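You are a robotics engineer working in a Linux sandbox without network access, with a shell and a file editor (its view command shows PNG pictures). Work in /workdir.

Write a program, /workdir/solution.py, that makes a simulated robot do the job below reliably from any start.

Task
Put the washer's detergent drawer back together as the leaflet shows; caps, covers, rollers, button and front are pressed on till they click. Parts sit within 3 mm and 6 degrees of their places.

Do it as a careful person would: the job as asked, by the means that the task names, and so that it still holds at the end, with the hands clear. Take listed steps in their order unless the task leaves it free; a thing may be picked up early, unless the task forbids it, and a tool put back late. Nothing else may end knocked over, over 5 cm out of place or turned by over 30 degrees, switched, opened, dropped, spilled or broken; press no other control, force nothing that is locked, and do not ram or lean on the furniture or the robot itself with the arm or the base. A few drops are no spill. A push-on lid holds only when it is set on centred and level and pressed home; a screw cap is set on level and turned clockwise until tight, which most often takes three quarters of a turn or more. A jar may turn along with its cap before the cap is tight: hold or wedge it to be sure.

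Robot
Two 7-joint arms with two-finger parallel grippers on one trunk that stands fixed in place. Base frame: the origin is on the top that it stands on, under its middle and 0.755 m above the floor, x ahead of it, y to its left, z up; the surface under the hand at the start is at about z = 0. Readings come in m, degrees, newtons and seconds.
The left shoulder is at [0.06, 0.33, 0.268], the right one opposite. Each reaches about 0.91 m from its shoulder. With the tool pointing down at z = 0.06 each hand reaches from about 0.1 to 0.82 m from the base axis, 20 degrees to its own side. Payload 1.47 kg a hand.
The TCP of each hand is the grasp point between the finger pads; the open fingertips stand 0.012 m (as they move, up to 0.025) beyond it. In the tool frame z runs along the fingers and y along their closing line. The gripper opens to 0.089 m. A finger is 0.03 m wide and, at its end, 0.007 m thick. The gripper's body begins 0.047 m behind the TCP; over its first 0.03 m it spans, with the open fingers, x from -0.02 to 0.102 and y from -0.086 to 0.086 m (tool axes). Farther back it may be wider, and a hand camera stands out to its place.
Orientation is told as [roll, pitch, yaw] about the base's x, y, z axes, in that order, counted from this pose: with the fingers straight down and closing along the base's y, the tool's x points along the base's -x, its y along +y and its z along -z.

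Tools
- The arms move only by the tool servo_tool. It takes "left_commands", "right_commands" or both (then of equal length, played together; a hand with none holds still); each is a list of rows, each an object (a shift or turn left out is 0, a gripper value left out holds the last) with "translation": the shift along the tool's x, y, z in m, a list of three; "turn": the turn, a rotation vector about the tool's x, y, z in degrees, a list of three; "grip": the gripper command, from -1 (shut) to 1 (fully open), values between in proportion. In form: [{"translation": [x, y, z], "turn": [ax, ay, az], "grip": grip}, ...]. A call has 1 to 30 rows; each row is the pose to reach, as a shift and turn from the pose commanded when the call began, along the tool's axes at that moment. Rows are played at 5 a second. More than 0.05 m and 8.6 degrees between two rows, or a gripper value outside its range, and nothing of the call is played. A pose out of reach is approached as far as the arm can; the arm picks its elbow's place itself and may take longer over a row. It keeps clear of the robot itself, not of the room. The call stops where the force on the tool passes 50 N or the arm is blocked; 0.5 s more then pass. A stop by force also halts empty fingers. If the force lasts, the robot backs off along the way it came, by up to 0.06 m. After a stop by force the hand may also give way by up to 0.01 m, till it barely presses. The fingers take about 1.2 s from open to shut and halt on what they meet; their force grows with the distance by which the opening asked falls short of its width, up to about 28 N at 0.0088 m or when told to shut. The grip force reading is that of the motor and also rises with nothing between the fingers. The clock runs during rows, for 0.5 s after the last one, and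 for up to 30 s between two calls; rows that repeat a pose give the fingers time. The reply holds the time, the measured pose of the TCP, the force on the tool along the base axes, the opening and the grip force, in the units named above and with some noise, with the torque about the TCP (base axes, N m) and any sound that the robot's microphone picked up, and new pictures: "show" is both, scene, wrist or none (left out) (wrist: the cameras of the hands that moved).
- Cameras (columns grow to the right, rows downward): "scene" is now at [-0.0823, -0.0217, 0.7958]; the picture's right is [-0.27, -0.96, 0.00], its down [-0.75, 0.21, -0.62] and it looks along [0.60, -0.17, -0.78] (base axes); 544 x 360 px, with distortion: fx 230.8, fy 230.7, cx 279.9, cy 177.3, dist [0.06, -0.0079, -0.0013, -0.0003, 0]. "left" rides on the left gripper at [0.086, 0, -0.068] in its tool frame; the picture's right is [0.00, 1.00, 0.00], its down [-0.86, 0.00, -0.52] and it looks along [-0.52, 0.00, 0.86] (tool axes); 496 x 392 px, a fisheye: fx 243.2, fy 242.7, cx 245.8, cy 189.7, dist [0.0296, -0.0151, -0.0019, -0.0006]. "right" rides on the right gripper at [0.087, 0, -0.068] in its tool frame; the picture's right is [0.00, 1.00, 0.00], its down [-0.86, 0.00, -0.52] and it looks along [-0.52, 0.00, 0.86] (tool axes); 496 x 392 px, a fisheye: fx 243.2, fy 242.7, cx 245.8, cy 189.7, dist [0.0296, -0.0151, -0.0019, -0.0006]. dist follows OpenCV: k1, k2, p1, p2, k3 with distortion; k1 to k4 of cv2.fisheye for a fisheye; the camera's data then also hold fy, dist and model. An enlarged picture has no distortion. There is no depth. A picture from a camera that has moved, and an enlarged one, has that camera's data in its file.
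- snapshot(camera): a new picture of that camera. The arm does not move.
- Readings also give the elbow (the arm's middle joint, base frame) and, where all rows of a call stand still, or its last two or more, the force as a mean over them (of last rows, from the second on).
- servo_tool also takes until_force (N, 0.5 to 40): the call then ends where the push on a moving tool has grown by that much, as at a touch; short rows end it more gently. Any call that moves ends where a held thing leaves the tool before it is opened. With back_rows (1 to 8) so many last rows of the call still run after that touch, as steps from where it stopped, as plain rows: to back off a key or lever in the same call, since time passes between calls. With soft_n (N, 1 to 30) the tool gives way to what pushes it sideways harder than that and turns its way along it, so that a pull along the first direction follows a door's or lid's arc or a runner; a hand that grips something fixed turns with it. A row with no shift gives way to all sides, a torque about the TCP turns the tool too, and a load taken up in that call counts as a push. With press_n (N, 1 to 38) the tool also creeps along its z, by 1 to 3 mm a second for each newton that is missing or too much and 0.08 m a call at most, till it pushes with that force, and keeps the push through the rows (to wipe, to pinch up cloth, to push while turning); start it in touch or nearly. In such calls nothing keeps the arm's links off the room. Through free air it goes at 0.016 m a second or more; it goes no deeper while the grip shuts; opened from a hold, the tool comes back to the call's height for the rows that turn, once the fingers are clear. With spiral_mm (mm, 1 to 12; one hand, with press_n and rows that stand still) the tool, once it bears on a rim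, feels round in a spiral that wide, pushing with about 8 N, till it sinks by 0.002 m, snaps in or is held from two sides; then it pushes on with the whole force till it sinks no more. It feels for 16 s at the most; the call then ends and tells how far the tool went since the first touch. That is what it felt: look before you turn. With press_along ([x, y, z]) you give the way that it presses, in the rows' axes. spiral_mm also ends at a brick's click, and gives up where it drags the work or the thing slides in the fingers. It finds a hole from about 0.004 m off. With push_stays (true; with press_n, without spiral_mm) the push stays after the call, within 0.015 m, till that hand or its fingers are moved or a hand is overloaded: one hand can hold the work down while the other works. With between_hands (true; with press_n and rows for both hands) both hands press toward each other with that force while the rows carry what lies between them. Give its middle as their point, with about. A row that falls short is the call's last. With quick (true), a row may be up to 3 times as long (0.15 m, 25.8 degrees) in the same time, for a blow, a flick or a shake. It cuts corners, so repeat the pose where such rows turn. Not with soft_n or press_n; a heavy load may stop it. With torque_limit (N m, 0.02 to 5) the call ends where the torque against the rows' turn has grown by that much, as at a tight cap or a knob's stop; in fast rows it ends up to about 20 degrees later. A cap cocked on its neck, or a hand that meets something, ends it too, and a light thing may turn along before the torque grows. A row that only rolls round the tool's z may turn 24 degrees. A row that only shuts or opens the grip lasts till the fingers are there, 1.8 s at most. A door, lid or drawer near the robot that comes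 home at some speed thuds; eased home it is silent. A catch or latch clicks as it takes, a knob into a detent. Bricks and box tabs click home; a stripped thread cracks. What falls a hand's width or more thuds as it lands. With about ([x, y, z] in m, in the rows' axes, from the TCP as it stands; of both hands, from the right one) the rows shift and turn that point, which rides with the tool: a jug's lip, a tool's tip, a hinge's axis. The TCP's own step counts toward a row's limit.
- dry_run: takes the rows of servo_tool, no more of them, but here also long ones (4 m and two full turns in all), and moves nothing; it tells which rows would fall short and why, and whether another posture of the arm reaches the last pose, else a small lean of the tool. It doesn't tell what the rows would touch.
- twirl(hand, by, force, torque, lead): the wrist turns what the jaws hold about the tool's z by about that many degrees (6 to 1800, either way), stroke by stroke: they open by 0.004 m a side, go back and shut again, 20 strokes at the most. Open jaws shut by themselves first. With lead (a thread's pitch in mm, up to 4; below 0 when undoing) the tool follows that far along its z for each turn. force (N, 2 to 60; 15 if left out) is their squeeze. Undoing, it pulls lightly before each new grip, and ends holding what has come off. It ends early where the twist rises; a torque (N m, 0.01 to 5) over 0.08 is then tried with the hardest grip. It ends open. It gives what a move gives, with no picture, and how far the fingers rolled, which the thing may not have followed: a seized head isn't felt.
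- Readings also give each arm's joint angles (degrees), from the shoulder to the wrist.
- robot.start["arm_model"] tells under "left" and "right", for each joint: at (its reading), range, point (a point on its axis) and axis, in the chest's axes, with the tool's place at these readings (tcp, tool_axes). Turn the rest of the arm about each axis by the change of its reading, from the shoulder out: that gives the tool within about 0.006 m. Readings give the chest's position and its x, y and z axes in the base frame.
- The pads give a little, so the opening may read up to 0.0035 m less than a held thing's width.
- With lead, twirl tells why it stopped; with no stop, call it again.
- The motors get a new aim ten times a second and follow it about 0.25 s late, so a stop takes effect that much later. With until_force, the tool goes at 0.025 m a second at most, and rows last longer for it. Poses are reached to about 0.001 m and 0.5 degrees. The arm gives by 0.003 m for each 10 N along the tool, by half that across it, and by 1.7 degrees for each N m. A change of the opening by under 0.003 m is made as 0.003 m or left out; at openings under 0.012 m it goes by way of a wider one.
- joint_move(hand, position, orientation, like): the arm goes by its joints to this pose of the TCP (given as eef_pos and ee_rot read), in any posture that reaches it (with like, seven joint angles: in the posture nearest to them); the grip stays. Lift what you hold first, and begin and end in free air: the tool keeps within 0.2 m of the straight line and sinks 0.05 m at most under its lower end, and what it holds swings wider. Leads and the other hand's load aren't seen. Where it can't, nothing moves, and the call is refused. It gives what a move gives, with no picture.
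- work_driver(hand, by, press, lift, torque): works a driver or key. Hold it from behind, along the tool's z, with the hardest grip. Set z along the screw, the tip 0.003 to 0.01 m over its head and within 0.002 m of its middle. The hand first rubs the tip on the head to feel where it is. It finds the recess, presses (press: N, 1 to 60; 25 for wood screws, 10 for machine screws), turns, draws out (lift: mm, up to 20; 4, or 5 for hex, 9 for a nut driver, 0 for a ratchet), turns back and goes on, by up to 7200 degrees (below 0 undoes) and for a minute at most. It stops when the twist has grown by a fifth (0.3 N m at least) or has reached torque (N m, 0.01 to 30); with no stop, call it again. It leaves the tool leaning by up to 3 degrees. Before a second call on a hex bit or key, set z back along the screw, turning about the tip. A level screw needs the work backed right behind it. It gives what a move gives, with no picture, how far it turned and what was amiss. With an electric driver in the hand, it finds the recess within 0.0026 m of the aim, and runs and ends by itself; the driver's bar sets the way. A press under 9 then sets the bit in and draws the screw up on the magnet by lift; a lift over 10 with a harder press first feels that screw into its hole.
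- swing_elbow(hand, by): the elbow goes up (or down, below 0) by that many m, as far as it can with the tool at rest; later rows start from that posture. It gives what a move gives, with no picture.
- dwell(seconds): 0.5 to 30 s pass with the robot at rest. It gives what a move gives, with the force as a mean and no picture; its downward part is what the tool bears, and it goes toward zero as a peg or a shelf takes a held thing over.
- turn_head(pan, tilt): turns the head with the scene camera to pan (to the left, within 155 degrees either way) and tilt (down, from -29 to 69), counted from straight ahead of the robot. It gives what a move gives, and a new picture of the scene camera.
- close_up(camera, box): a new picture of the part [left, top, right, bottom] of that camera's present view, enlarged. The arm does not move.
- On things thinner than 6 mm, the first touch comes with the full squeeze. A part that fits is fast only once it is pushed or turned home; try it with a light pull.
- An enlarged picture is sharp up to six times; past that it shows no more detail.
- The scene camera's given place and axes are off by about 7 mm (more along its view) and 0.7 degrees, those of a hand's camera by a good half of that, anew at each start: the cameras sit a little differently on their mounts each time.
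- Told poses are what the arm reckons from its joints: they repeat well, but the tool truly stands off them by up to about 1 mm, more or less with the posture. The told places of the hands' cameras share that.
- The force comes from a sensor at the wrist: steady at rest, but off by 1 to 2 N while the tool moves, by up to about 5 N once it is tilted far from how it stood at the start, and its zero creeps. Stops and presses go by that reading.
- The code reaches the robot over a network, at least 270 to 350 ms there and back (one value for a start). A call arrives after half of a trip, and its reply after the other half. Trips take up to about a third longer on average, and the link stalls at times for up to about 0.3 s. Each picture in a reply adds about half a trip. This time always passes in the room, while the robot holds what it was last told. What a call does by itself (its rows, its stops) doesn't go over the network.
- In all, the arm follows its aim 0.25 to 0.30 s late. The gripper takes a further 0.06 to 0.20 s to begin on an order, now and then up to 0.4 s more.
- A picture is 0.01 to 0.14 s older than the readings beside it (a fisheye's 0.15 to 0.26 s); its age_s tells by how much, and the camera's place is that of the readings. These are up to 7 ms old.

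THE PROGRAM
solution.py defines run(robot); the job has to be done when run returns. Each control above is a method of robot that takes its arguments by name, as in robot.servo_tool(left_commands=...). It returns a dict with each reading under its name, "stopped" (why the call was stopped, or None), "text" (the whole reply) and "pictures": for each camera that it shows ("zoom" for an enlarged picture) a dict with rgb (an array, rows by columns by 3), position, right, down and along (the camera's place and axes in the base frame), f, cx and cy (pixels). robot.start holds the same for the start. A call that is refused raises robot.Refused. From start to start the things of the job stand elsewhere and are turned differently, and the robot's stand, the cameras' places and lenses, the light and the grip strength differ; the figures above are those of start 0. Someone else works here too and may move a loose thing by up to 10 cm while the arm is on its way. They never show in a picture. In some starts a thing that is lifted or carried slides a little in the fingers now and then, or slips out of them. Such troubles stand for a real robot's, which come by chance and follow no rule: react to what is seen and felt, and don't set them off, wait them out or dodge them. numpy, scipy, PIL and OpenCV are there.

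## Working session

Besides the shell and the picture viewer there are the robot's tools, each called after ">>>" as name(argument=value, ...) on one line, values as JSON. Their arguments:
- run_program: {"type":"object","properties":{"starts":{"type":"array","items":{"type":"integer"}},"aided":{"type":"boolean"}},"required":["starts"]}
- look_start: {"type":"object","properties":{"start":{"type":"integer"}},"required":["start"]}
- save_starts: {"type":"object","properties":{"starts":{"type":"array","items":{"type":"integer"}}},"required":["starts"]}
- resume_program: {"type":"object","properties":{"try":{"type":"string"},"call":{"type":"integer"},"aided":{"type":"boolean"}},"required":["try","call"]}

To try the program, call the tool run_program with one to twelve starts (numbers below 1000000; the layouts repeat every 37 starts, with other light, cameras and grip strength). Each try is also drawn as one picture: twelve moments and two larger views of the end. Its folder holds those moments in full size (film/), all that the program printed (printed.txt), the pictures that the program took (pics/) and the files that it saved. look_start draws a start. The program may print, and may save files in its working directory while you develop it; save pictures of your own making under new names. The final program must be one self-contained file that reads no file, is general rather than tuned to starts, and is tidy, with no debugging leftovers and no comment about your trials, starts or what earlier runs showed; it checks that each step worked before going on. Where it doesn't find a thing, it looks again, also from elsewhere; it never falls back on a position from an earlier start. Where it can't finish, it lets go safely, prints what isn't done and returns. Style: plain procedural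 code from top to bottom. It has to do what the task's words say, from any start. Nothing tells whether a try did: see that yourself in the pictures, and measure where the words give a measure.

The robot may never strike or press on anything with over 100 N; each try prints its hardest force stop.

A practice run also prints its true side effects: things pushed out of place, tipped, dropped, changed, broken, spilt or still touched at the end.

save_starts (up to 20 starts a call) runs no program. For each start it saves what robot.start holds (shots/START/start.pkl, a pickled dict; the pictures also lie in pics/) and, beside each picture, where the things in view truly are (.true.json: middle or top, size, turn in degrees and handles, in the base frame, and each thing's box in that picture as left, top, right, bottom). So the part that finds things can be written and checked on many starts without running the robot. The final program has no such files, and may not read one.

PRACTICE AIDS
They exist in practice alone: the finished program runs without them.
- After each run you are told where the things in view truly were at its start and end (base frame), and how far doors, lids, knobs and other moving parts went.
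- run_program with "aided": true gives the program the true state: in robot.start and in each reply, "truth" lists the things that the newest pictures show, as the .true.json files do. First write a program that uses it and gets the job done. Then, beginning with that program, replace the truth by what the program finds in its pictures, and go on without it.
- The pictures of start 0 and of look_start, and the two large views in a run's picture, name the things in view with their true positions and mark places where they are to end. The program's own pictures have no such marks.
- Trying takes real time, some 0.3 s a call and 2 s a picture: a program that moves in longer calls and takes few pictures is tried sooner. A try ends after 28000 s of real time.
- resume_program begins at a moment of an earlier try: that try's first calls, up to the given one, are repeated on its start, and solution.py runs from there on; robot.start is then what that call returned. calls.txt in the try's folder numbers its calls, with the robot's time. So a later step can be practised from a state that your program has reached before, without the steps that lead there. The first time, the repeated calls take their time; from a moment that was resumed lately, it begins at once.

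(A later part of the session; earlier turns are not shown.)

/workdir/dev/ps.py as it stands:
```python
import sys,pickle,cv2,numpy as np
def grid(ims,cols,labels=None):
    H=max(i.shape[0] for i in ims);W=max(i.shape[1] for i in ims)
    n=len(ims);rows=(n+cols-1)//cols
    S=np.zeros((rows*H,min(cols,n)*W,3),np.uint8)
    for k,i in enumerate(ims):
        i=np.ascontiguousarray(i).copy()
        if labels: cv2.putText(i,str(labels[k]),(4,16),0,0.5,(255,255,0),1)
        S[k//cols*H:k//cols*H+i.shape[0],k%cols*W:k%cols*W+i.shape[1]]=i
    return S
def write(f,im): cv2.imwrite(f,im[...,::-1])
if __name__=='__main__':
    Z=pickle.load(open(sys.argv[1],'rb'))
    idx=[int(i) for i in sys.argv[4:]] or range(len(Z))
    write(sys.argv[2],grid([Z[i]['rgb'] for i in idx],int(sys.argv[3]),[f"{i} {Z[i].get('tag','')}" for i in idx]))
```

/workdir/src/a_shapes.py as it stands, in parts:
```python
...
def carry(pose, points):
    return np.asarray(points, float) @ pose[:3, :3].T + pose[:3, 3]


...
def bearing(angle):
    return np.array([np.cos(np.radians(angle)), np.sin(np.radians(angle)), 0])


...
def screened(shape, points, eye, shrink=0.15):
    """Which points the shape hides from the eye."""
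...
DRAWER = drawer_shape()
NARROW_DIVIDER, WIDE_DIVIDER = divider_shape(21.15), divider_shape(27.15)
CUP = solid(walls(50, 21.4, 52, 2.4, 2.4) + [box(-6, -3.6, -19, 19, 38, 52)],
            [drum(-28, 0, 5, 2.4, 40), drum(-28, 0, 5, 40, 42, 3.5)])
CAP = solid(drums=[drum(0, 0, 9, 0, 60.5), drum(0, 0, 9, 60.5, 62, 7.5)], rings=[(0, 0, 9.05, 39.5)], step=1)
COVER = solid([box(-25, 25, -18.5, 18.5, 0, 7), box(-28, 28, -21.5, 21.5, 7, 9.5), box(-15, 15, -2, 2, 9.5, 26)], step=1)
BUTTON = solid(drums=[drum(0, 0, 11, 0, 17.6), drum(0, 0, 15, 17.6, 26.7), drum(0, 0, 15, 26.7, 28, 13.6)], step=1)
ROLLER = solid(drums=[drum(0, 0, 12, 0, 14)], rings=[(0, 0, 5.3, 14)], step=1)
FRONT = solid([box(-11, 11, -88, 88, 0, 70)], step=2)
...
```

>>> run_program(starts=[0,1,4,6,8,9,10,12,25,29,7,11], aided=true)

```text
start 0: the program ran to its end; ended at 37 s after 21 calls; force stops 0; side effects: none; picture: runs/011_start0/film.png
truly, at the start (base frame, m): detergent drawer middle [0.535, -0.169, 0.024], turned 110.0 degrees; liquid gate middle [0.506, -0.534, 0.035], turned 91.0 degrees; powder baffle middle [0.504, -0.454, 0.035], turned 91.0 degrees; prewash divider middle [0.502, -0.379, 0.035], turned 91.0 degrees; bleach cup middle [0.475, 0.06, 0.031], turned 90.0 degrees; softener cup middle [0.475, 0.133, 0.031], turned 90.0 degrees; yellow siphon cap middle [0.493, 0.207, 0.036], turned 90.0 degrees; yellow cup cover middle [0.578, 0.064, 0.018], turned 90.0 degrees; guide roller middle [0.569, -0.46, 0.012], turned 91.0 degrees; blue siphon cap middle [0.437, 0.207, 0.036], turned 90.0 degrees; blue cup cover middle [0.578, 0.137, 0.018], turned 90.0 degrees; guide roller middle [0.567, -0.396, 0.012], turned 91.0 degrees; release button middle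 [0.57, 0.215, 0.019], turned 90.0 degrees; drawer front panel middle [0.436, -0.461, 0.04], turned 91.0 degrees; detergent drawer leaflet middle [0.26, -0.142, 0.133], turned 90.0 degrees; green drying tray middle [0.51, 0.145, 0.006], turned 90.0 degrees
truly, at the end (base frame, m): detergent drawer middle [0.535, -0.169, 0.024], turned 110.0 degrees; liquid gate middle [0.506, -0.534, 0.035], turned 91.0 degrees; powder baffle middle [0.504, -0.454, 0.035], turned 91.0 degrees; prewash divider middle [0.502, -0.379, 0.035], turned 91.0 degrees; bleach cup middle [0.475, 0.06, 0.031], turned 90.0 degrees; softener cup middle [0.475, 0.133, 0.031], turned 90.0 degrees; yellow siphon cap middle [0.493, 0.207, 0.036], turned 90.0 degrees; yellow cup cover middle [0.578, 0.064, 0.018], turned 90.0 degrees; guide roller middle [0.569, -0.46, 0.012], turned 91.0 degrees; blue siphon cap middle [0.437, 0.207, 0.036], turned 90.0 degrees; blue cup cover middle [0.578, 0.137, 0.018], turned 90.0 degrees; guide roller middle [0.567, -0.396, 0.012], turned 91.0 degrees; release button middle [0.57, 0.215, 0.019], turned 90.0 degrees; drawer front panel middle [0.436, -0.461, 0.04], turned 91.0 degrees; green drying tray middle [0.51, 0.145, 0.006], turned 90.0 degrees; green drying tray middle [0.504, -0.459, 0.009], turned 91.0 degrees
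unreach 100
36.3

start 1: the program ran to its end; ended at 38 s after 22 calls; force stops 0; side effects: none; picture: runs/011_start1/film.png
truly, at the start (base frame, m): detergent drawer middle [0.532, -0.194, 0.024], turned 100.0 degrees; liquid gate middle [0.522, -0.576, 0.035], turned 92.0 degrees; powder baffle middle [0.519, -0.496, 0.035], turned 92.0 degrees; prewash divider middle [0.516, -0.421, 0.035], turned 92.0 degrees; bleach cup middle [0.475, 0.01, 0.031], turned 90.0 degrees; softener cup middle [0.475, 0.083, 0.031], turned 90.0 degrees; yellow siphon cap middle [0.493, 0.157, 0.036], turned 90.0 degrees; yellow cup cover middle [0.578, 0.014, 0.018], turned 90.0 degrees; guide roller middle [0.584, -0.501, 0.012], turned 92.0 degrees; blue siphon cap middle [0.437, 0.157, 0.036], turned 90.0 degrees; blue cup cover middle [0.578, 0.087, 0.018], turned 90.0 degrees; guide roller middle [0.582, -0.437, 0.012], turned 92.0 degrees; release button middle [0.57, 0.165, 0.019], turned 90.0 degrees; drawer front panel middle [0.451, -0.503, 0.04], turned 92.0 degrees; detergent drawer leaflet middle [0.26, -0.2, 0.133], turned 90.0 degrees; green drying tray middle [0.51, 0.095, 0.006], turned 90.0 degrees
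truly, at the end (base frame, m): detergent drawer middle [0.532, -0.194, 0.024], turned 100.0 degrees; liquid gate middle [0.522, -0.576, 0.035], turned 92.0 degrees; powder baffle middle [0.519, -0.496, 0.035], turned 92.0 degrees; prewash divider middle [0.516, -0.421, 0.035], turned 92.0 degrees; bleach cup middle [0.475, 0.01, 0.031], turned 90.0 degrees; softener cup middle [0.475, 0.083, 0.031], turned 90.0 degrees; yellow siphon cap middle [0.493, 0.157, 0.036], turned 90.0 degrees; yellow cup cover middle [0.578, 0.014, 0.018], turned 90.0 degrees; guide roller middle [0.584, -0.501, 0.012], turned 92.0 degrees; blue siphon cap middle [0.437, 0.157, 0.036], turned 90.0 degrees; blue cup cover middle [0.578, 0.087, 0.018], turned 90.0 degrees; guide roller middle [0.582, -0.437, 0.012], turned 92.0 degrees; release button middle [0.57, 0.165, 0.019], turned 90.0 degrees; drawer front panel middle [0.451, -0.503, 0.04], turned 92.0 degrees; green drying tray middle [0.51, 0.095, 0.006], turned 90.0 degrees; green drying tray middle [0.519, -0.501, 0.009], turned 92.0 degrees
unreach 100
36.9

start 4: the program ran to its end; ended at 37 s after 22 calls; force stops 0; side effects: none; picture: runs/011_start4/film.png
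truly, at the start (base frame, m): detergent drawer middle [0.509, -0.227, 0.024], turned 95.0 degrees; liquid gate middle [0.52, -0.635, 0.035], turned 86.0 degrees; powder baffle middle [0.525, -0.555, 0.035], turned 86.0 degrees; prewash divider middle [0.53, -0.48, 0.035], turned 86.0 degrees; bleach cup middle [0.475, -0.04, 0.031], turned 90.0 degrees; softener cup middle [0.475, 0.033, 0.031], turned 90.0 degrees; yellow siphon cap middle [0.493, 0.107, 0.036], turned 90.0 degrees; yellow cup cover middle [0.578, -0.036, 0.018], turned 90.0 degrees; guide roller middle [0.59, -0.567, 0.012], turned 86.0 degrees; blue siphon cap middle [0.437, 0.107, 0.036], turned 90.0 degrees; blue cup cover middle [0.578, 0.037, 0.018], turned 90.0 degrees; guide roller middle [0.594, -0.503, 0.012], turned 86.0 degrees; release button middle [0.57, 0.115, 0.019], turned 90.0 degrees; drawer front panel middle [0.457, -0.556, 0.04], turned 86.0 degrees; green drying tray middle [0.51, 0.045, 0.006], turned 90.0 degrees; detergent drawer leaflet middle [0.26, -0.25, 0.133], turned 90.0 degrees
truly, at the end (base frame, m): detergent drawer middle [0.509, -0.227, 0.024], turned 95.0 degrees; liquid gate middle [0.52, -0.635, 0.035], turned 86.0 degrees; powder baffle middle [0.525, -0.555, 0.035], turned 86.0 degrees; prewash divider middle [0.53, -0.48, 0.035], turned 86.0 degrees; bleach cup middle [0.475, -0.04, 0.031], turned 90.0 degrees; softener cup middle [0.475, 0.033, 0.031], turned 90.0 degrees; yellow siphon cap middle [0.493, 0.107, 0.036], turned 90.0 degrees; yellow cup cover middle [0.578, -0.036, 0.018], turned 90.0 degrees; guide roller middle [0.59, -0.567, 0.012], turned 86.0 degrees; blue siphon cap middle [0.437, 0.107, 0.036], turned 90.0 degrees; blue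 cup cover middle [0.578, 0.037, 0.018], turned 90.0 degrees; guide roller middle [0.594, -0.503, 0.012], turned 86.0 degrees; release button middle [0.57, 0.115, 0.019], turned 90.0 degrees; drawer front panel middle [0.457, -0.556, 0.04], turned 86.0 degrees; green drying tray middle [0.51, 0.045, 0.006], turned 90.0 degrees; detergent drawer leaflet middle [0.26, -0.25, 0.133], turned 90.0 degrees
unreach 100
36.3

start 6: the program ran to its end; ended at 35 s after 21 calls; force stops 0; side effects: none; picture: runs/011_start6/film.png
truly, at the start (base frame, m): detergent drawer middle [0.535, -0.267, 0.024], turned 88.0 degrees; liquid gate middle [0.506, -0.623, 0.035], turned 83.0 degrees; powder baffle middle [0.516, -0.543, 0.035], turned 83.0 degrees; prewash divider middle [0.525, -0.469, 0.035], turned 83.0 degrees; bleach cup middle [0.475, -0.04, 0.031], turned 90.0 degrees; softener cup middle [0.475, 0.033, 0.031], turned 90.0 degrees; yellow siphon cap middle [0.493, 0.107, 0.036], turned 90.0 degrees; yellow cup cover middle [0.578, -0.036, 0.018], turned 90.0 degrees; guide roller middle [0.579, -0.558, 0.012], turned 83.0 degrees; blue siphon cap middle [0.437, 0.107, 0.036], turned 90.0 degrees; blue cup cover middle [0.578, 0.037, 0.018], turned 90.0 degrees; guide roller middle [0.587, -0.494, 0.012], turned 83.0 degrees; release button middle [0.57, 0.115, 0.019], turned 90.0 degrees; drawer front panel middle [0.447, -0.54, 0.04], turned 83.0 degrees; detergent drawer leaflet middle [0.26, -0.25, 0.133], turned 90.0 degrees; green drying tray middle [0.51, 0.045, 0.006], turned 90.0 degrees
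truly, at the end (base frame, m): detergent drawer middle [0.535, -0.267, 0.024], turned 88.0 degrees; liquid gate middle [0.506, -0.623, 0.035], turned 83.0 degrees; powder baffle middle [0.516, -0.543, 0.035], turned 83.0 degrees; prewash divider middle [0.525, -0.469, 0.035], turned 83.0 degrees; bleach cup middle [0.475, -0.04, 0.031], turned 90.0 degrees; softener cup middle [0.475, 0.033, 0.031], turned 90.0 degrees; yellow siphon cap middle [0.493, 0.107, 0.036], turned 90.0 degrees; yellow cup cover middle [0.578, -0.036, 0.018], turned 90.0 degrees; guide roller middle [0.579, -0.558, 0.012], turned 83.0 degrees; blue siphon cap middle [0.437, 0.107, 0.036], turned 90.0 degrees; blue cup cover middle [0.578, 0.037, 0.018], turned 90.0 degrees; guide roller middle [0.587, -0.494, 0.012], turned 83.0 degrees; release button middle [0.57, 0.115, 0.019], turned 90.0 degrees; drawer front panel middle [0.447, -0.54, 0.04], turned 83.0 degrees; green drying tray middle [0.51, 0.045, 0.006], turned 90.0 degrees; detergent drawer leaflet middle [0.26, -0.25, 0.133], turned 90.0 degrees
unreach 100
34.8

start 8: the program ran to its end; ended at 36 s after 22 calls; force stops 0; side effects: none; picture: runs/011_start8/film.png
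truly, at the start (base frame, m): detergent drawer middle [0.523, -0.172, 0.024], turned 100.0 degrees; liquid gate middle [0.528, -0.586, 0.035], turned 88.0 degrees; powder baffle middle [0.53, -0.507, 0.035], turned 88.0 degrees; prewash divider middle [0.532, -0.432, 0.035], turned 88.0 degrees; bleach cup middle [0.475, 0.01, 0.031], turned 90.0 degrees; softener cup middle [0.475, 0.083, 0.031], turned 90.0 degrees; yellow siphon cap middle [0.493, 0.157, 0.036], turned 90.0 degrees; yellow cup cover middle [0.578, 0.014, 0.018], turned 90.0 degrees; guide roller middle [0.595, -0.515, 0.012], turned 88.0 degrees; blue siphon cap middle [0.437, 0.157, 0.036], turned 90.0 degrees; blue cup cover middle [0.578, 0.087, 0.018], turned 90.0 degrees; guide roller middle [0.596, -0.451, 0.012], turned 88.0 degrees; release button middle [0.57, 0.165, 0.019], turned 90.0 degrees; drawer front panel middle [0.462, -0.51, 0.04], turned 88.0 degrees; green drying tray middle [0.51, 0.095, 0.006], turned 90.0 degrees; detergent drawer leaflet middle [0.265, -0.19, 0.133], turned 89.0 degrees
truly, at the end (base frame, m): detergent drawer middle [0.523, -0.172, 0.024], turned 100.0 degrees; liquid gate middle [0.528, -0.586, 0.035], turned 88.0 degrees; powder baffle middle [0.53, -0.507, 0.035], turned 88.0 degrees; prewash divider middle [0.532, -0.432, 0.035], turned 88.0 degrees; bleach cup middle [0.475, 0.01, 0.031], turned 90.0 degrees; softener cup middle [0.475, 0.083, 0.031], turned 90.0 degrees; yellow siphon cap middle [0.493, 0.157, 0.036], turned 90.0 degrees; yellow cup cover middle [0.578, 0.014, 0.018], turned 90.0 degrees; guide roller middle [0.595, -0.515, 0.012], turned 88.0 degrees; blue siphon cap middle [0.437, 0.157, 0.036], turned 90.0 degrees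; blue cup cover middle [0.578, 0.087, 0.018], turned 90.0 degrees; guide roller middle [0.596, -0.451, 0.012], turned 88.0 degrees; release button middle [0.57, 0.165, 0.019], turned 90.0 degrees; drawer front panel middle [0.462, -0.51, 0.04], turned 88.0 degrees; green drying tray middle [0.51, 0.095, 0.006], turned 90.0 degrees; green drying tray middle [0.53, -0.512, 0.009], turned 88.0 degrees
unreach 100
35.8

start 9: the program ran to its end; ended at 36 s after 22 calls; force stops 0; side effects: none; picture: runs/011_start9/film.png
truly, at the start (base frame, m): detergent drawer middle [0.513, -0.169, 0.024], turned 78.0 degrees; liquid gate middle [0.515, -0.538, 0.035], turned 85.0 degrees; powder baffle middle [0.521, -0.458, 0.035], turned 85.0 degrees; prewash divider middle [0.527, -0.383, 0.035], turned 85.0 degrees; bleach cup middle [0.475, 0.06, 0.031], turned 90.0 degrees; softener cup middle [0.475, 0.133, 0.031], turned 90.0 degrees; yellow siphon cap middle [0.493, 0.207, 0.036], turned 90.0 degrees; yellow cup cover middle [0.578, 0.064, 0.018], turned 90.0 degrees; guide roller middle [0.586, -0.47, 0.012], turned 85.0 degrees; blue siphon cap middle [0.437, 0.207, 0.036], turned 90.0 degrees; blue cup cover middle [0.578, 0.137, 0.018], turned 90.0 degrees; guide roller middle [0.591, -0.407, 0.012], turned 85.0 degrees; release button middle [0.57, 0.215, 0.019], turned 90.0 degrees; drawer front panel middle [0.453, -0.458, 0.04], turned 85.0 degrees; detergent drawer leaflet middle [0.257, -0.143, 0.133], turned 89.0 degrees; green drying tray middle [0.51, 0.145, 0.006], turned 90.0 degrees
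truly, at the end (base frame, m): detergent drawer middle [0.513, -0.169, 0.024], turned 78.0 degrees; liquid gate middle [0.515, -0.538, 0.035], turned 85.0 degrees; powder baffle middle [0.521, -0.458, 0.035], turned 85.0 degrees; prewash divider middle [0.527, -0.383, 0.035], turned 85.0 degrees; bleach cup middle [0.475, 0.06, 0.031], turned 90.0 degrees; softener cup middle [0.475, 0.133, 0.031], turned 90.0 degrees; yellow siphon cap middle [0.493, 0.207, 0.036], turned 90.0 degrees; yellow cup cover middle [0.578, 0.064, 0.018], turned 90.0 degrees; guide roller middle [0.586, -0.47, 0.012], turned 85.0 degrees; blue siphon cap middle [0.437, 0.207, 0.036], turned 90.0 degrees; blue cup cover middle [0.578, 0.137, 0.018], turned 90.0 degrees; guide roller middle [0.591, -0.407, 0.012], turned 85.0 degrees; release button middle [0.57, 0.215, 0.019], turned 90.0 degrees; drawer front panel middle [0.453, -0.458, 0.04], turned 85.0 degrees; green drying tray middle [0.51, 0.145, 0.006], turned 90.0 degrees; green drying tray middle [0.521, -0.463, 0.009], turned 85.0 degrees
unreach 100
35.2

start 10: the program ran to its end; ended at 36 s after 21 calls; force stops 0; side effects: none; picture: runs/011_start10/film.png
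truly, at the start (base frame, m): detergent drawer middle [0.532, -0.226, 0.024], turned 108.0 degrees; liquid gate middle [0.495, -0.573, 0.035], turned 87.0 degrees; powder baffle middle [0.499, -0.493, 0.035], turned 87.0 degrees; prewash divider middle [0.503, -0.418, 0.035], turned 87.0 degrees; bleach cup middle [0.475, 0.01, 0.031], turned 90.0 degrees; softener cup middle [0.475, 0.083, 0.031], turned 90.0 degrees; yellow siphon cap middle [0.493, 0.157, 0.036], turned 90.0 degrees; yellow cup cover middle [0.578, 0.014, 0.018], turned 90.0 degrees; guide roller middle [0.564, -0.503, 0.012], turned 87.0 degrees; blue siphon cap middle [0.437, 0.157, 0.036], turned 90.0 degrees; blue cup cover middle [0.578, 0.087, 0.018], turned 90.0 degrees; guide roller middle [0.567, -0.439, 0.012], turned 87.0 degrees; release button middle [0.57, 0.165, 0.019], turned 90.0 degrees; drawer front panel middle [0.431, -0.495, 0.04], turned 87.0 degrees; detergent drawer leaflet middle [0.26, -0.2, 0.133], turned 90.0 degrees; green drying tray middle [0.51, 0.095, 0.006], turned 90.0 degrees
truly, at the end (base frame, m): detergent drawer middle [0.532, -0.226, 0.024], turned 108.0 degrees; liquid gate middle [0.495, -0.573, 0.035], turned 87.0 degrees; powder baffle middle [0.499, -0.493, 0.035], turned 87.0 degrees; prewash divider middle [0.503, -0.418, 0.035], turned 87.0 degrees; bleach cup middle [0.475, 0.01, 0.031], turned 90.0 degrees; softener cup middle [0.475, 0.083, 0.031], turned 90.0 degrees; yellow siphon cap middle [0.493, 0.157, 0.036], turned 90.0 degrees; yellow cup cover middle [0.578, 0.014, 0.018], turned 90.0 degrees; guide roller middle [0.564, -0.503, 0.012], turned 87.0 degrees; blue siphon cap middle [0.437, 0.157, 0.036], turned 90.0 degrees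; blue cup cover middle [0.578, 0.087, 0.018], turned 90.0 degrees; guide roller middle [0.567, -0.439, 0.012], turned 87.0 degrees; release button middle [0.57, 0.165, 0.019], turned 90.0 degrees; drawer front panel middle [0.431, -0.495, 0.04], turned 87.0 degrees; green drying tray middle [0.51, 0.095, 0.006], turned 90.0 degrees; green drying tray middle [0.499, -0.498, 0.009], turned 87.0 degrees
unreach 100
35.8

start 12: the program ran to its end; ended at 37 s after 21 calls; force stops 0; side effects: none; picture: runs/011_start12/film.png
truly, at the start (base frame, m): detergent drawer middle [0.504, -0.15, 0.024], turned 95.0 degrees; liquid gate middle [0.521, -0.52, 0.035], turned 89.0 degrees; powder baffle middle [0.522, -0.44, 0.035], turned 89.0 degrees; prewash divider middle [0.523, -0.365, 0.035], turned 89.0 degrees; bleach cup middle [0.475, 0.06, 0.031], turned 90.0 degrees; softener cup middle [0.475, 0.133, 0.031], turned 90.0 degrees; yellow siphon cap middle [0.493, 0.207, 0.036], turned 90.0 degrees; yellow cup cover middle [0.578, 0.064, 0.018], turned 90.0 degrees; guide roller middle [0.587, -0.448, 0.012], turned 89.0 degrees; blue siphon cap middle [0.437, 0.207, 0.036], turned 90.0 degrees; blue cup cover middle [0.578, 0.137, 0.018], turned 90.0 degrees; guide roller middle [0.588, -0.384, 0.012], turned 89.0 degrees; release button middle [0.57, 0.215, 0.019], turned 90.0 degrees; drawer front panel middle [0.454, -0.444, 0.04], turned 89.0 degrees; detergent drawer leaflet middle [0.26, -0.15, 0.133], turned 90.0 degrees; green drying tray middle [0.51, 0.145, 0.006], turned 90.0 degrees
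truly, at the end (base frame, m): detergent drawer middle [0.504, -0.15, 0.024], turned 95.0 degrees; liquid gate middle [0.521, -0.52, 0.035], turned 89.0 degrees; powder baffle middle [0.522, -0.44, 0.035], turned 89.0 degrees; prewash divider middle [0.523, -0.365, 0.035], turned 89.0 degrees; bleach cup middle [0.475, 0.06, 0.031], turned 90.0 degrees; softener cup middle [0.475, 0.133, 0.031], turned 90.0 degrees; yellow siphon cap middle [0.493, 0.207, 0.036], turned 90.0 degrees; yellow cup cover middle [0.578, 0.064, 0.018], turned 90.0 degrees; guide roller middle [0.587, -0.448, 0.012], turned 89.0 degrees; blue siphon cap middle [0.437, 0.207, 0.036], turned 90.0 degrees; blue cup cover middle [0.578, 0.137, 0.018], turned 90.0 degrees; guide roller middle [0.588, -0.384, 0.012], turned 89.0 degrees; release button middle [0.57, 0.215, 0.019], turned 90.0 degrees; drawer front panel middle [0.454, -0.444, 0.04], turned 89.0 degrees; green drying tray middle [0.51, 0.145, 0.006], turned 90.0 degrees; green drying tray middle [0.522, -0.445, 0.009], turned 89.0 degrees
unreach 100
36.5

start 25: the program ran to its end; ended at 36 s after 21 calls; force stops 0; side effects: none; picture: runs/011_start25/film.png
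truly, at the start (base frame, m): detergent drawer middle [0.529, -0.201, 0.024], turned 87.0 degrees; liquid gate middle [0.508, -0.582, 0.035], turned 96.0 degrees; powder baffle middle [0.5, -0.503, 0.035], turned 96.0 degrees; prewash divider middle [0.491, -0.428, 0.035], turned 96.0 degrees; bleach cup middle [0.481, 0.04, 0.031], turned 89.0 degrees; softener cup middle [0.481, 0.113, 0.031], turned 89.0 degrees; yellow siphon cap middle [0.5, 0.187, 0.036], turned 89.0 degrees; yellow cup cover middle [0.584, 0.043, 0.018], turned 89.0 degrees; guide roller middle [0.565, -0.503, 0.012], turned 96.0 degrees; blue siphon cap middle [0.444, 0.187, 0.036], turned 89.0 degrees; blue cup cover middle [0.584, 0.116, 0.018], turned 89.0 degrees; guide roller middle [0.558, -0.439, 0.012], turned 96.0 degrees; release button middle [0.577, 0.194, 0.019], turned 89.0 degrees; drawer front panel middle [0.432, -0.515, 0.04], turned 96.0 degrees; detergent drawer leaflet middle [0.26, -0.2, 0.133], turned 90.0 degrees; green drying tray middle [0.517, 0.124, 0.006], turned 89.0 degrees
truly, at the end (base frame, m): detergent drawer middle [0.529, -0.201, 0.024], turned 87.0 degrees; liquid gate middle [0.508, -0.582, 0.035], turned 96.0 degrees; powder baffle middle [0.5, -0.503, 0.035], turned 96.0 degrees; prewash divider middle [0.491, -0.428, 0.035], turned 96.0 degrees; bleach cup middle [0.481, 0.04, 0.031], turned 89.0 degrees; softener cup middle [0.481, 0.113, 0.031], turned 89.0 degrees; yellow siphon cap middle [0.5, 0.187, 0.036], turned 89.0 degrees; yellow cup cover middle [0.584, 0.043, 0.018], turned 89.0 degrees; guide roller middle [0.565, -0.503, 0.012], turned 96.0 degrees; blue siphon cap middle [0.444, 0.187, 0.036], turned 89.0 degrees; blue cup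 cover middle [0.584, 0.116, 0.018], turned 89.0 degrees; guide roller middle [0.558, -0.439, 0.012], turned 96.0 degrees; release button middle [0.577, 0.194, 0.019], turned 89.0 degrees; drawer front panel middle [0.432, -0.515, 0.04], turned 96.0 degrees; green drying tray middle [0.517, 0.124, 0.006], turned 89.0 degrees; green drying tray middle [0.5, -0.508, 0.009], turned 96.0 degrees
unreach 100
34.9

start 29: the program ran to its end; ended at 39 s after 22 calls; force stops 0; side effects: none; picture: runs/011_start29/film.png
truly, at the start (base frame, m): detergent drawer middle [0.514, -0.204, 0.024], turned 95.0 degrees; liquid gate middle [0.508, -0.583, 0.035], turned 91.0 degrees; powder baffle middle [0.507, -0.503, 0.035], turned 91.0 degrees; prewash divider middle [0.506, -0.428, 0.035], turned 91.0 degrees; bleach cup middle [0.46, 0.043, 0.031], turned 85.0 degrees; softener cup middle [0.466, 0.115, 0.031], turned 85.0 degrees; yellow siphon cap middle [0.491, 0.187, 0.036], turned 85.0 degrees; yellow cup cover middle [0.563, 0.037, 0.018], turned 85.0 degrees; guide roller middle [0.572, -0.51, 0.012], turned 91.0 degrees; blue siphon cap middle [0.435, 0.192, 0.036], turned 85.0 degrees; blue cup cover middle [0.569, 0.11, 0.018], turned 85.0 degrees; guide roller middle [0.571, -0.446, 0.012], turned 91.0 degrees; release button middle [0.568, 0.188, 0.019], turned 85.0 degrees; drawer front panel middle [0.439, -0.509, 0.04], turned 91.0 degrees; green drying tray middle [0.502, 0.124, 0.006], turned 85.0 degrees; green drying tray middle [0.507, -0.508, 0.009], turned 91.0 degrees
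truly, at the end (base frame, m): detergent drawer middle [0.514, -0.204, 0.024], turned 95.0 degrees; liquid gate middle [0.508, -0.583, 0.035], turned 91.0 degrees; powder baffle middle [0.507, -0.503, 0.035], turned 91.0 degrees; prewash divider middle [0.506, -0.428, 0.035], turned 91.0 degrees; bleach cup middle [0.46, 0.043, 0.031], turned 85.0 degrees; softener cup middle [0.466, 0.115, 0.031], turned 85.0 degrees; yellow siphon cap middle [0.491, 0.187, 0.036], turned 85.0 degrees; yellow cup cover middle [0.563, 0.037, 0.018], turned 85.0 degrees; guide roller middle [0.572, -0.51, 0.012], turned 91.0 degrees; blue siphon cap middle [0.435, 0.192, 0.036], turned 85.0 degrees; blue cup cover middle [0.569, 0.11, 0.018], turned 85.0 degrees; guide roller middle [0.571, -0.446, 0.012], turned 91.0 degrees; release button middle [0.568, 0.188, 0.019], turned 85.0 degrees; drawer front panel middle [0.439, -0.509, 0.04], turned 91.0 degrees; green drying tray middle [0.502, 0.124, 0.006], turned 85.0 degrees; green drying tray middle [0.507, -0.508, 0.009], turned 91.0 degrees
unreach 100
38.3

start 7: the program ran to its end; ended at 36 s after 22 calls; force stops 0; side effects: none; picture: runs/011_start7/film.png
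truly, at the start (base frame, m): detergent drawer middle [0.586, -0.28, 0.024], turned 79.0 degrees; liquid gate middle [0.58, -0.636, 0.035], turned 93.0 degrees; powder baffle middle [0.576, -0.556, 0.035], turned 93.0 degrees; prewash divider middle [0.575, -0.485, 0.037], turned 92.0 degrees; bleach cup middle [0.53, -0.039, 0.031], turned 90.0 degrees; softener cup middle [0.525, 0.033, 0.031], turned 90.0 degrees; yellow siphon cap middle [0.543, 0.107, 0.036], turned 90.0 degrees; yellow cup cover middle [0.628, -0.036, 0.018], turned 90.0 degrees; guide roller middle [0.641, -0.56, 0.012], turned 93.0 degrees; blue siphon cap middle [0.487, 0.107, 0.036], turned 90.0 degrees; blue cup cover middle [0.628, 0.037, 0.018], turned 90.0 degrees; release button middle [0.62, 0.115, 0.019], turned 90.0 degrees; drawer front panel middle [0.508, -0.564, 0.04], turned 93.0 degrees; green drying tray middle [0.56, 0.045, 0.006], turned 90.0 degrees; detergent drawer leaflet middle [0.643, -0.239, 0.097], turned 104.0 degrees
truly, at the end (base frame, m): detergent drawer middle [0.586, -0.28, 0.024], turned 79.0 degrees; liquid gate middle [0.58, -0.636, 0.035], turned 93.0 degrees; powder baffle middle [0.576, -0.556, 0.035], turned 93.0 degrees; prewash divider middle [0.575, -0.485, 0.037], turned 92.0 degrees; bleach cup middle [0.53, -0.039, 0.031], turned 90.0 degrees; softener cup middle [0.525, 0.033, 0.031], turned 90.0 degrees; yellow siphon cap middle [0.543, 0.107, 0.036], turned 90.0 degrees; yellow cup cover middle [0.628, -0.036, 0.018], turned 90.0 degrees; guide roller middle [0.641, -0.56, 0.012], turned 93.0 degrees; blue siphon cap middle [0.487, 0.107, 0.036], turned 90.0 degrees; blue cup cover middle [0.628, 0.037, 0.018], turned 90.0 degrees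; guide roller middle [0.638, -0.496, 0.012], turned 93.0 degrees; release button middle [0.62, 0.115, 0.019], turned 90.0 degrees; drawer front panel middle [0.508, -0.564, 0.04], turned 93.0 degrees; detergent drawer leaflet middle [0.643, -0.239, 0.097], turned 104.0 degrees; green drying tray middle [0.56, 0.045, 0.006], turned 90.0 degrees
unreach 100
35.7

start 11: the program ran to its end; ended at 38 s after 22 calls; force stops 0; side effects: none; picture: runs/011_start11/film.png
truly, at the start (base frame, m): detergent drawer middle [0.578, -0.13, 0.024], turned 96.0 degrees; liquid gate middle [0.57, -0.532, 0.035], turned 94.0 degrees; powder baffle middle [0.565, -0.452, 0.035], turned 94.0 degrees; prewash divider middle [0.56, -0.377, 0.035], turned 94.0 degrees; bleach cup middle [0.525, 0.06, 0.031], turned 90.0 degrees; softener cup middle [0.525, 0.133, 0.031], turned 90.0 degrees; yellow siphon cap middle [0.543, 0.207, 0.036], turned 90.0 degrees; yellow cup cover middle [0.628, 0.064, 0.018], turned 90.0 degrees; guide roller middle [0.63, -0.455, 0.012], turned 94.0 degrees; blue siphon cap middle [0.487, 0.207, 0.036], turned 90.0 degrees; blue cup cover middle [0.628, 0.137, 0.018], turned 90.0 degrees; guide roller middle [0.626, -0.391, 0.012], turned 94.0 degrees; release button middle [0.62, 0.215, 0.019], turned 90.0 degrees; drawer front panel middle [0.497, -0.461, 0.04], turned 94.0 degrees; detergent drawer leaflet middle [0.421, -0.145, 0.104], turned 108.0 degrees; green drying tray middle [0.56, 0.145, 0.006], turned 90.0 degrees
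truly, at the end (base frame, m): detergent drawer middle [0.578, -0.13, 0.024], turned 96.0 degrees; liquid gate middle [0.57, -0.532, 0.035], turned 94.0 degrees; powder baffle middle [0.565, -0.452, 0.035], turned 94.0 degrees; prewash divider middle [0.56, -0.377, 0.035], turned 94.0 degrees; bleach cup middle [0.525, 0.06, 0.031], turned 90.0 degrees; softener cup middle [0.525, 0.133, 0.031], turned 90.0 degrees; yellow siphon cap middle [0.543, 0.207, 0.036], turned 90.0 degrees; yellow cup cover middle [0.628, 0.064, 0.018], turned 90.0 degrees; guide roller middle [0.63, -0.455, 0.012], turned 94.0 degrees; blue siphon cap middle [0.487, 0.207, 0.036], turned 90.0 degrees; blue cup cover middle [0.628, 0.137, 0.018], turned 90.0 degrees; guide roller middle [0.626, -0.391, 0.012], turned 94.0 degrees; release button middle [0.62, 0.215, 0.019], turned 90.0 degrees; drawer front panel middle [0.497, -0.461, 0.04], turned 94.0 degrees; detergent drawer leaflet middle [0.421, -0.145, 0.104], turned 108.0 degrees; green drying tray middle [0.56, 0.145, 0.006], turned 90.0 degrees
unreach 100
37.0
```

```bash
cd /workdir/dev; cat > sv.py <<'EOF'
import sys,pickle
from ps import *
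ims=[];lab=[]
for a in sys.argv[2:]:
    s,*idx=a.split(':')
    V=pickle.load(open(f'../runs/011_start{s}/survey.pkl','rb'))['views']
    for i in idx: ims.append(V[int(i)]['rgb']);lab.append(f'{s}:{i} f{V[int(i)]["f"]:.0f}')
write('a.png',grid(ims,int(sys.argv[1]),lab))
EOF
python3 sv.py 4 0:0:2:4:9 4:1:3:5:6 7:0:2:4:7
```

```text
(no output)
```

View /workdir/dev/a.png

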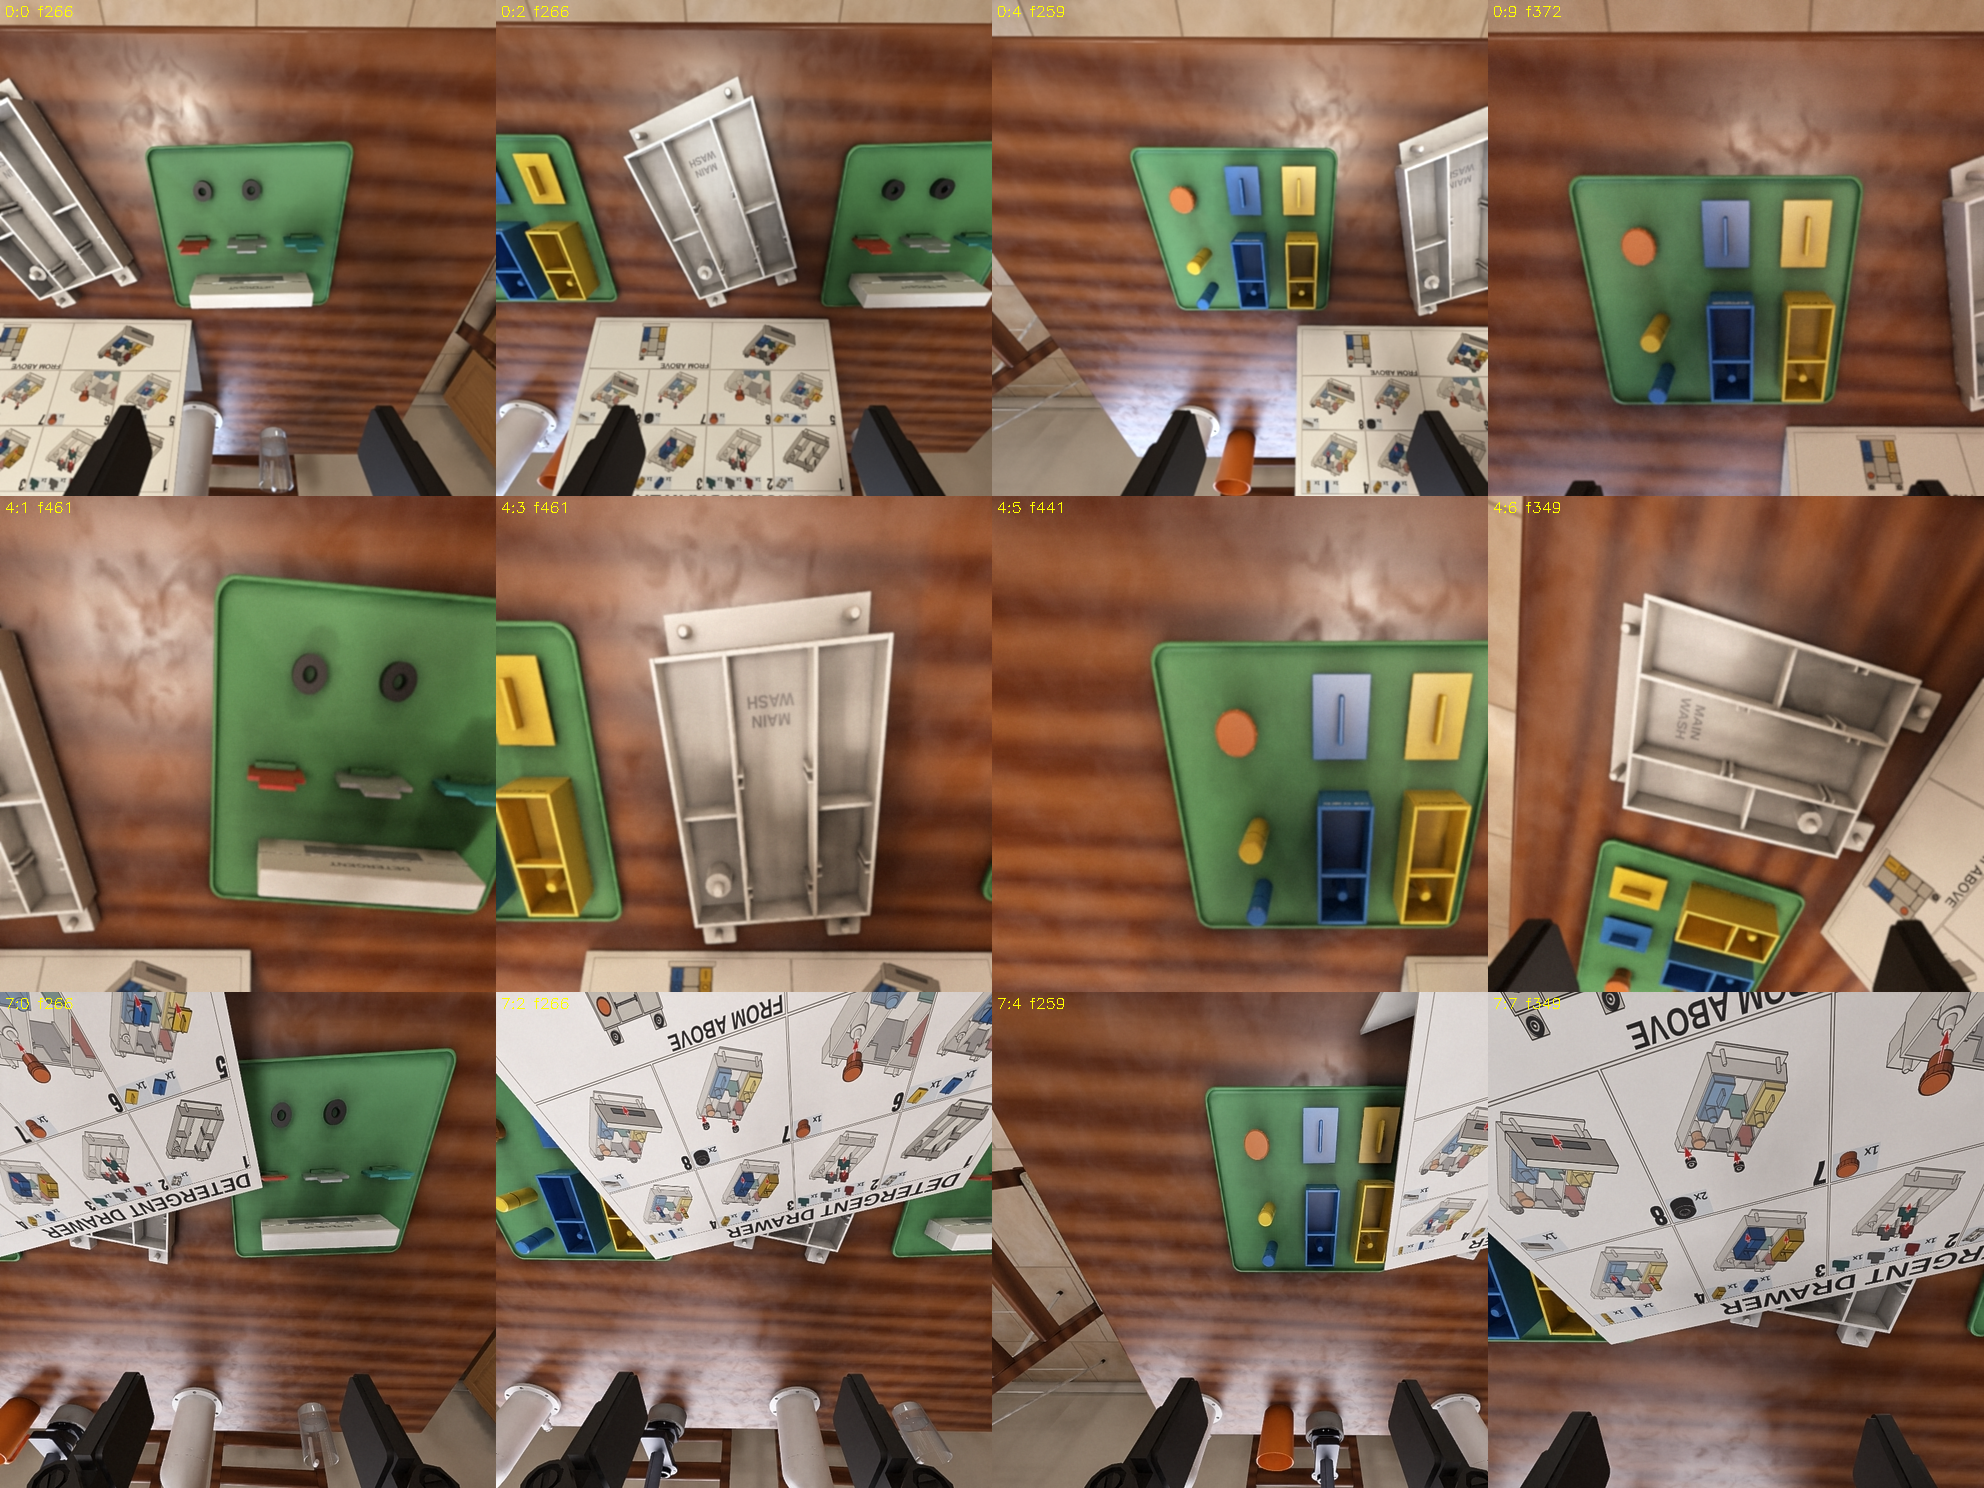

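```bash
cd /workdir/dev; cat > common.py <<'EOF'
import sys,pickle,glob,time
import numpy as np,cv2
from ps import grid,write
def load(*parts):
    g={'__name__':'sol'}
    src=''.join(open(f).read() for f in sorted(glob.glob('/workdir/src/[a-z]_*.py')))
    open('/tmp/sol_dev.py','w').write(src)
    exec(compile(src,'/tmp/sol_dev.py','exec'),g); return g
NAMES={'detergent drawer':'drawer','liquid gate':'teal divider','powder baffle':'grey divider','prewash divider':'red divider','bleach cup':'yellow cup','softener cup':'blue cup','yellow siphon cap':'yellow cap','blue siphon cap':'blue cap','yellow cup cover':'yellow cover','blue cup cover':'blue cover','guide roller':'roller','release button':'button','drawer front panel':'front'}
def true_poses(G,truth):
    out=[]
    for t in truth:
        if t['name'] in NAMES:
            n=NAMES[t['name']]
            T=G['frame']((t['centre'][0]*1000,t['centre'][1]*1000,t['foot_top_z'][0]*1000),(0,0,t['yaw']-90))
            if n=='drawer': T=T@G['frame']((3,0,0))
            out.append((n,T,t))
    return out
EOF
cat > colstat.py <<'EOF'
from common import *
G=load();globals().update({k:v for k,v in G.items() if k!='__name__'})
SH={'drawer':DRAWER,'teal divider':WIDE_DIVIDER,'grey divider':WIDE_DIVIDER,'red divider':NARROW_DIVIDER,'yellow cup':CUP,'blue cup':CUP,'yellow cap':CAP,'blue cap':CAP,'yellow cover':COVER,'blue cover':COVER,'roller':ROLLER,'button':BUTTON,'front':FRONT}
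res={}
for d in sorted(glob.glob('../runs/011_start*')):
    if d.endswith(('start7','start11')): continue
    D=pickle.load(open(d+'/survey.pkl','rb'))
    for v in D['views']:
        if v['tag'] not in('near','cal','left'): continue
        hsv=cv2.cvtColor(cv2.GaussianBlur(v['rgb'].astype(np.float32)/255,(0,0),1),cv2.COLOR_RGB2HSV)
        for n,T,t in true_poses(G,D['start']['truth']):
            s=SH[n];P=s['skin'][::5 if n=='drawer' else 1]
            if n in('roller','button','yellow cap','blue cap'):
                P=np.array([[0,0,s['middle'][2]*2]])+np.array([bearing(a)*(8 if n=='roller' else 3) for a in range(0,360,20)])
            e=carry(inv(T),v['told'][:3,3]);P=P[~screened(s,P,e)]
            q=carry(inv(v['told'])@T,P);u=(v['centre']+v['f']*q[:,:2]/q[:,2:]).round().astype(int)
            if u.min()<0 or u.max()>470: continue
            c=hsv[u[:,1],u[:,0]].copy()
            if n!='drawer':
                c=c[~((c[:,0]>90)&(c[:,0]<150)&(c[:,1]>.25))]
                if len(c)<5: continue
            c[:,0]=(c[:,0]+60)%360-60
            res.setdefault(n,[]).append(np.median(c,0))
np.set_printoptions(precision=2,suppress=True,linewidth=150)
for n,r in res.items():
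    r=np.array(r);print(n,len(r),*[np.percentile(r[:,i],[0,10,50,90,100]) for i in range(3)])
EOF
python3 colstat.py
```

```text
teal divider 8 [154.15 155.69 157.01 160.33 162.37] [0.51 0.52 0.55 0.57 0.59] [0.27 0.28 0.34 0.42 0.45]
grey divider 10 [51.83 53.94 68.05 88.85 97.23] [0.15 0.17 0.2  0.26 0.31] [0.24 0.3  0.38 0.47 0.51]
red divider 14 [12.95 14.69 18.03 26.29 77.72] [0.54 0.64 0.73 0.77 0.8 ] [0.22 0.32 0.5  0.55 0.62]
roller 31 [20.44 23.07 32.24 41.51 53.42] [0.07 0.1  0.2  0.26 0.33] [0.1  0.13 0.26 0.41 0.5 ]
front 9 [34.11 34.32 38.25 46.76 50.37] [0.15 0.17 0.21 0.28 0.34] [0.41 0.51 0.62 0.73 0.8 ]
drawer 37 [23.97 24.51 27.67 32.48 34.33] [0.1  0.11 0.19 0.24 0.26] [0.43 0.51 0.59 0.74 0.91]
yellow cup 26 [37.54 38.57 42.75 45.26 47.75] [0.68 0.7  0.75 0.83 0.85] [0.24 0.37 0.48 0.55 0.6 ]
blue cup 20 [210.2  211.65 214.69 216.79 217.43] [0.53 0.54 0.58 0.64 0.73] [0.25 0.27 0.33 0.41 0.43]
yellow cap 20 [40.11 41.56 44.38 49.54 51.93] [0.62 0.66 0.72 0.78 0.79] [0.65 0.72 0.85 0.97 1.  ]
yellow cover 30 [37.44 40.77 45.07 49.67 52.3 ] [0.38 0.41 0.64 0.78 0.83] [0.62 0.73 0.85 0.97 1.  ]
blue cap 20 [207.7  209.27 212.64 214.56 216.05] [0.52 0.54 0.59 0.63 0.68] [0.47 0.51 0.72 0.79 0.91]
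blue cover 22 [211.03 213.64 218.82 222.84 224.13] [0.19 0.21 0.31 0.51 0.65] [0.44 0.55 0.66 0.78 0.84]
button 20 [20.26 21.19 23.   24.59 25.24] [0.46 0.56 0.64 0.69 0.71] [0.78 0.81 0.89 0.96 1.  ]
```

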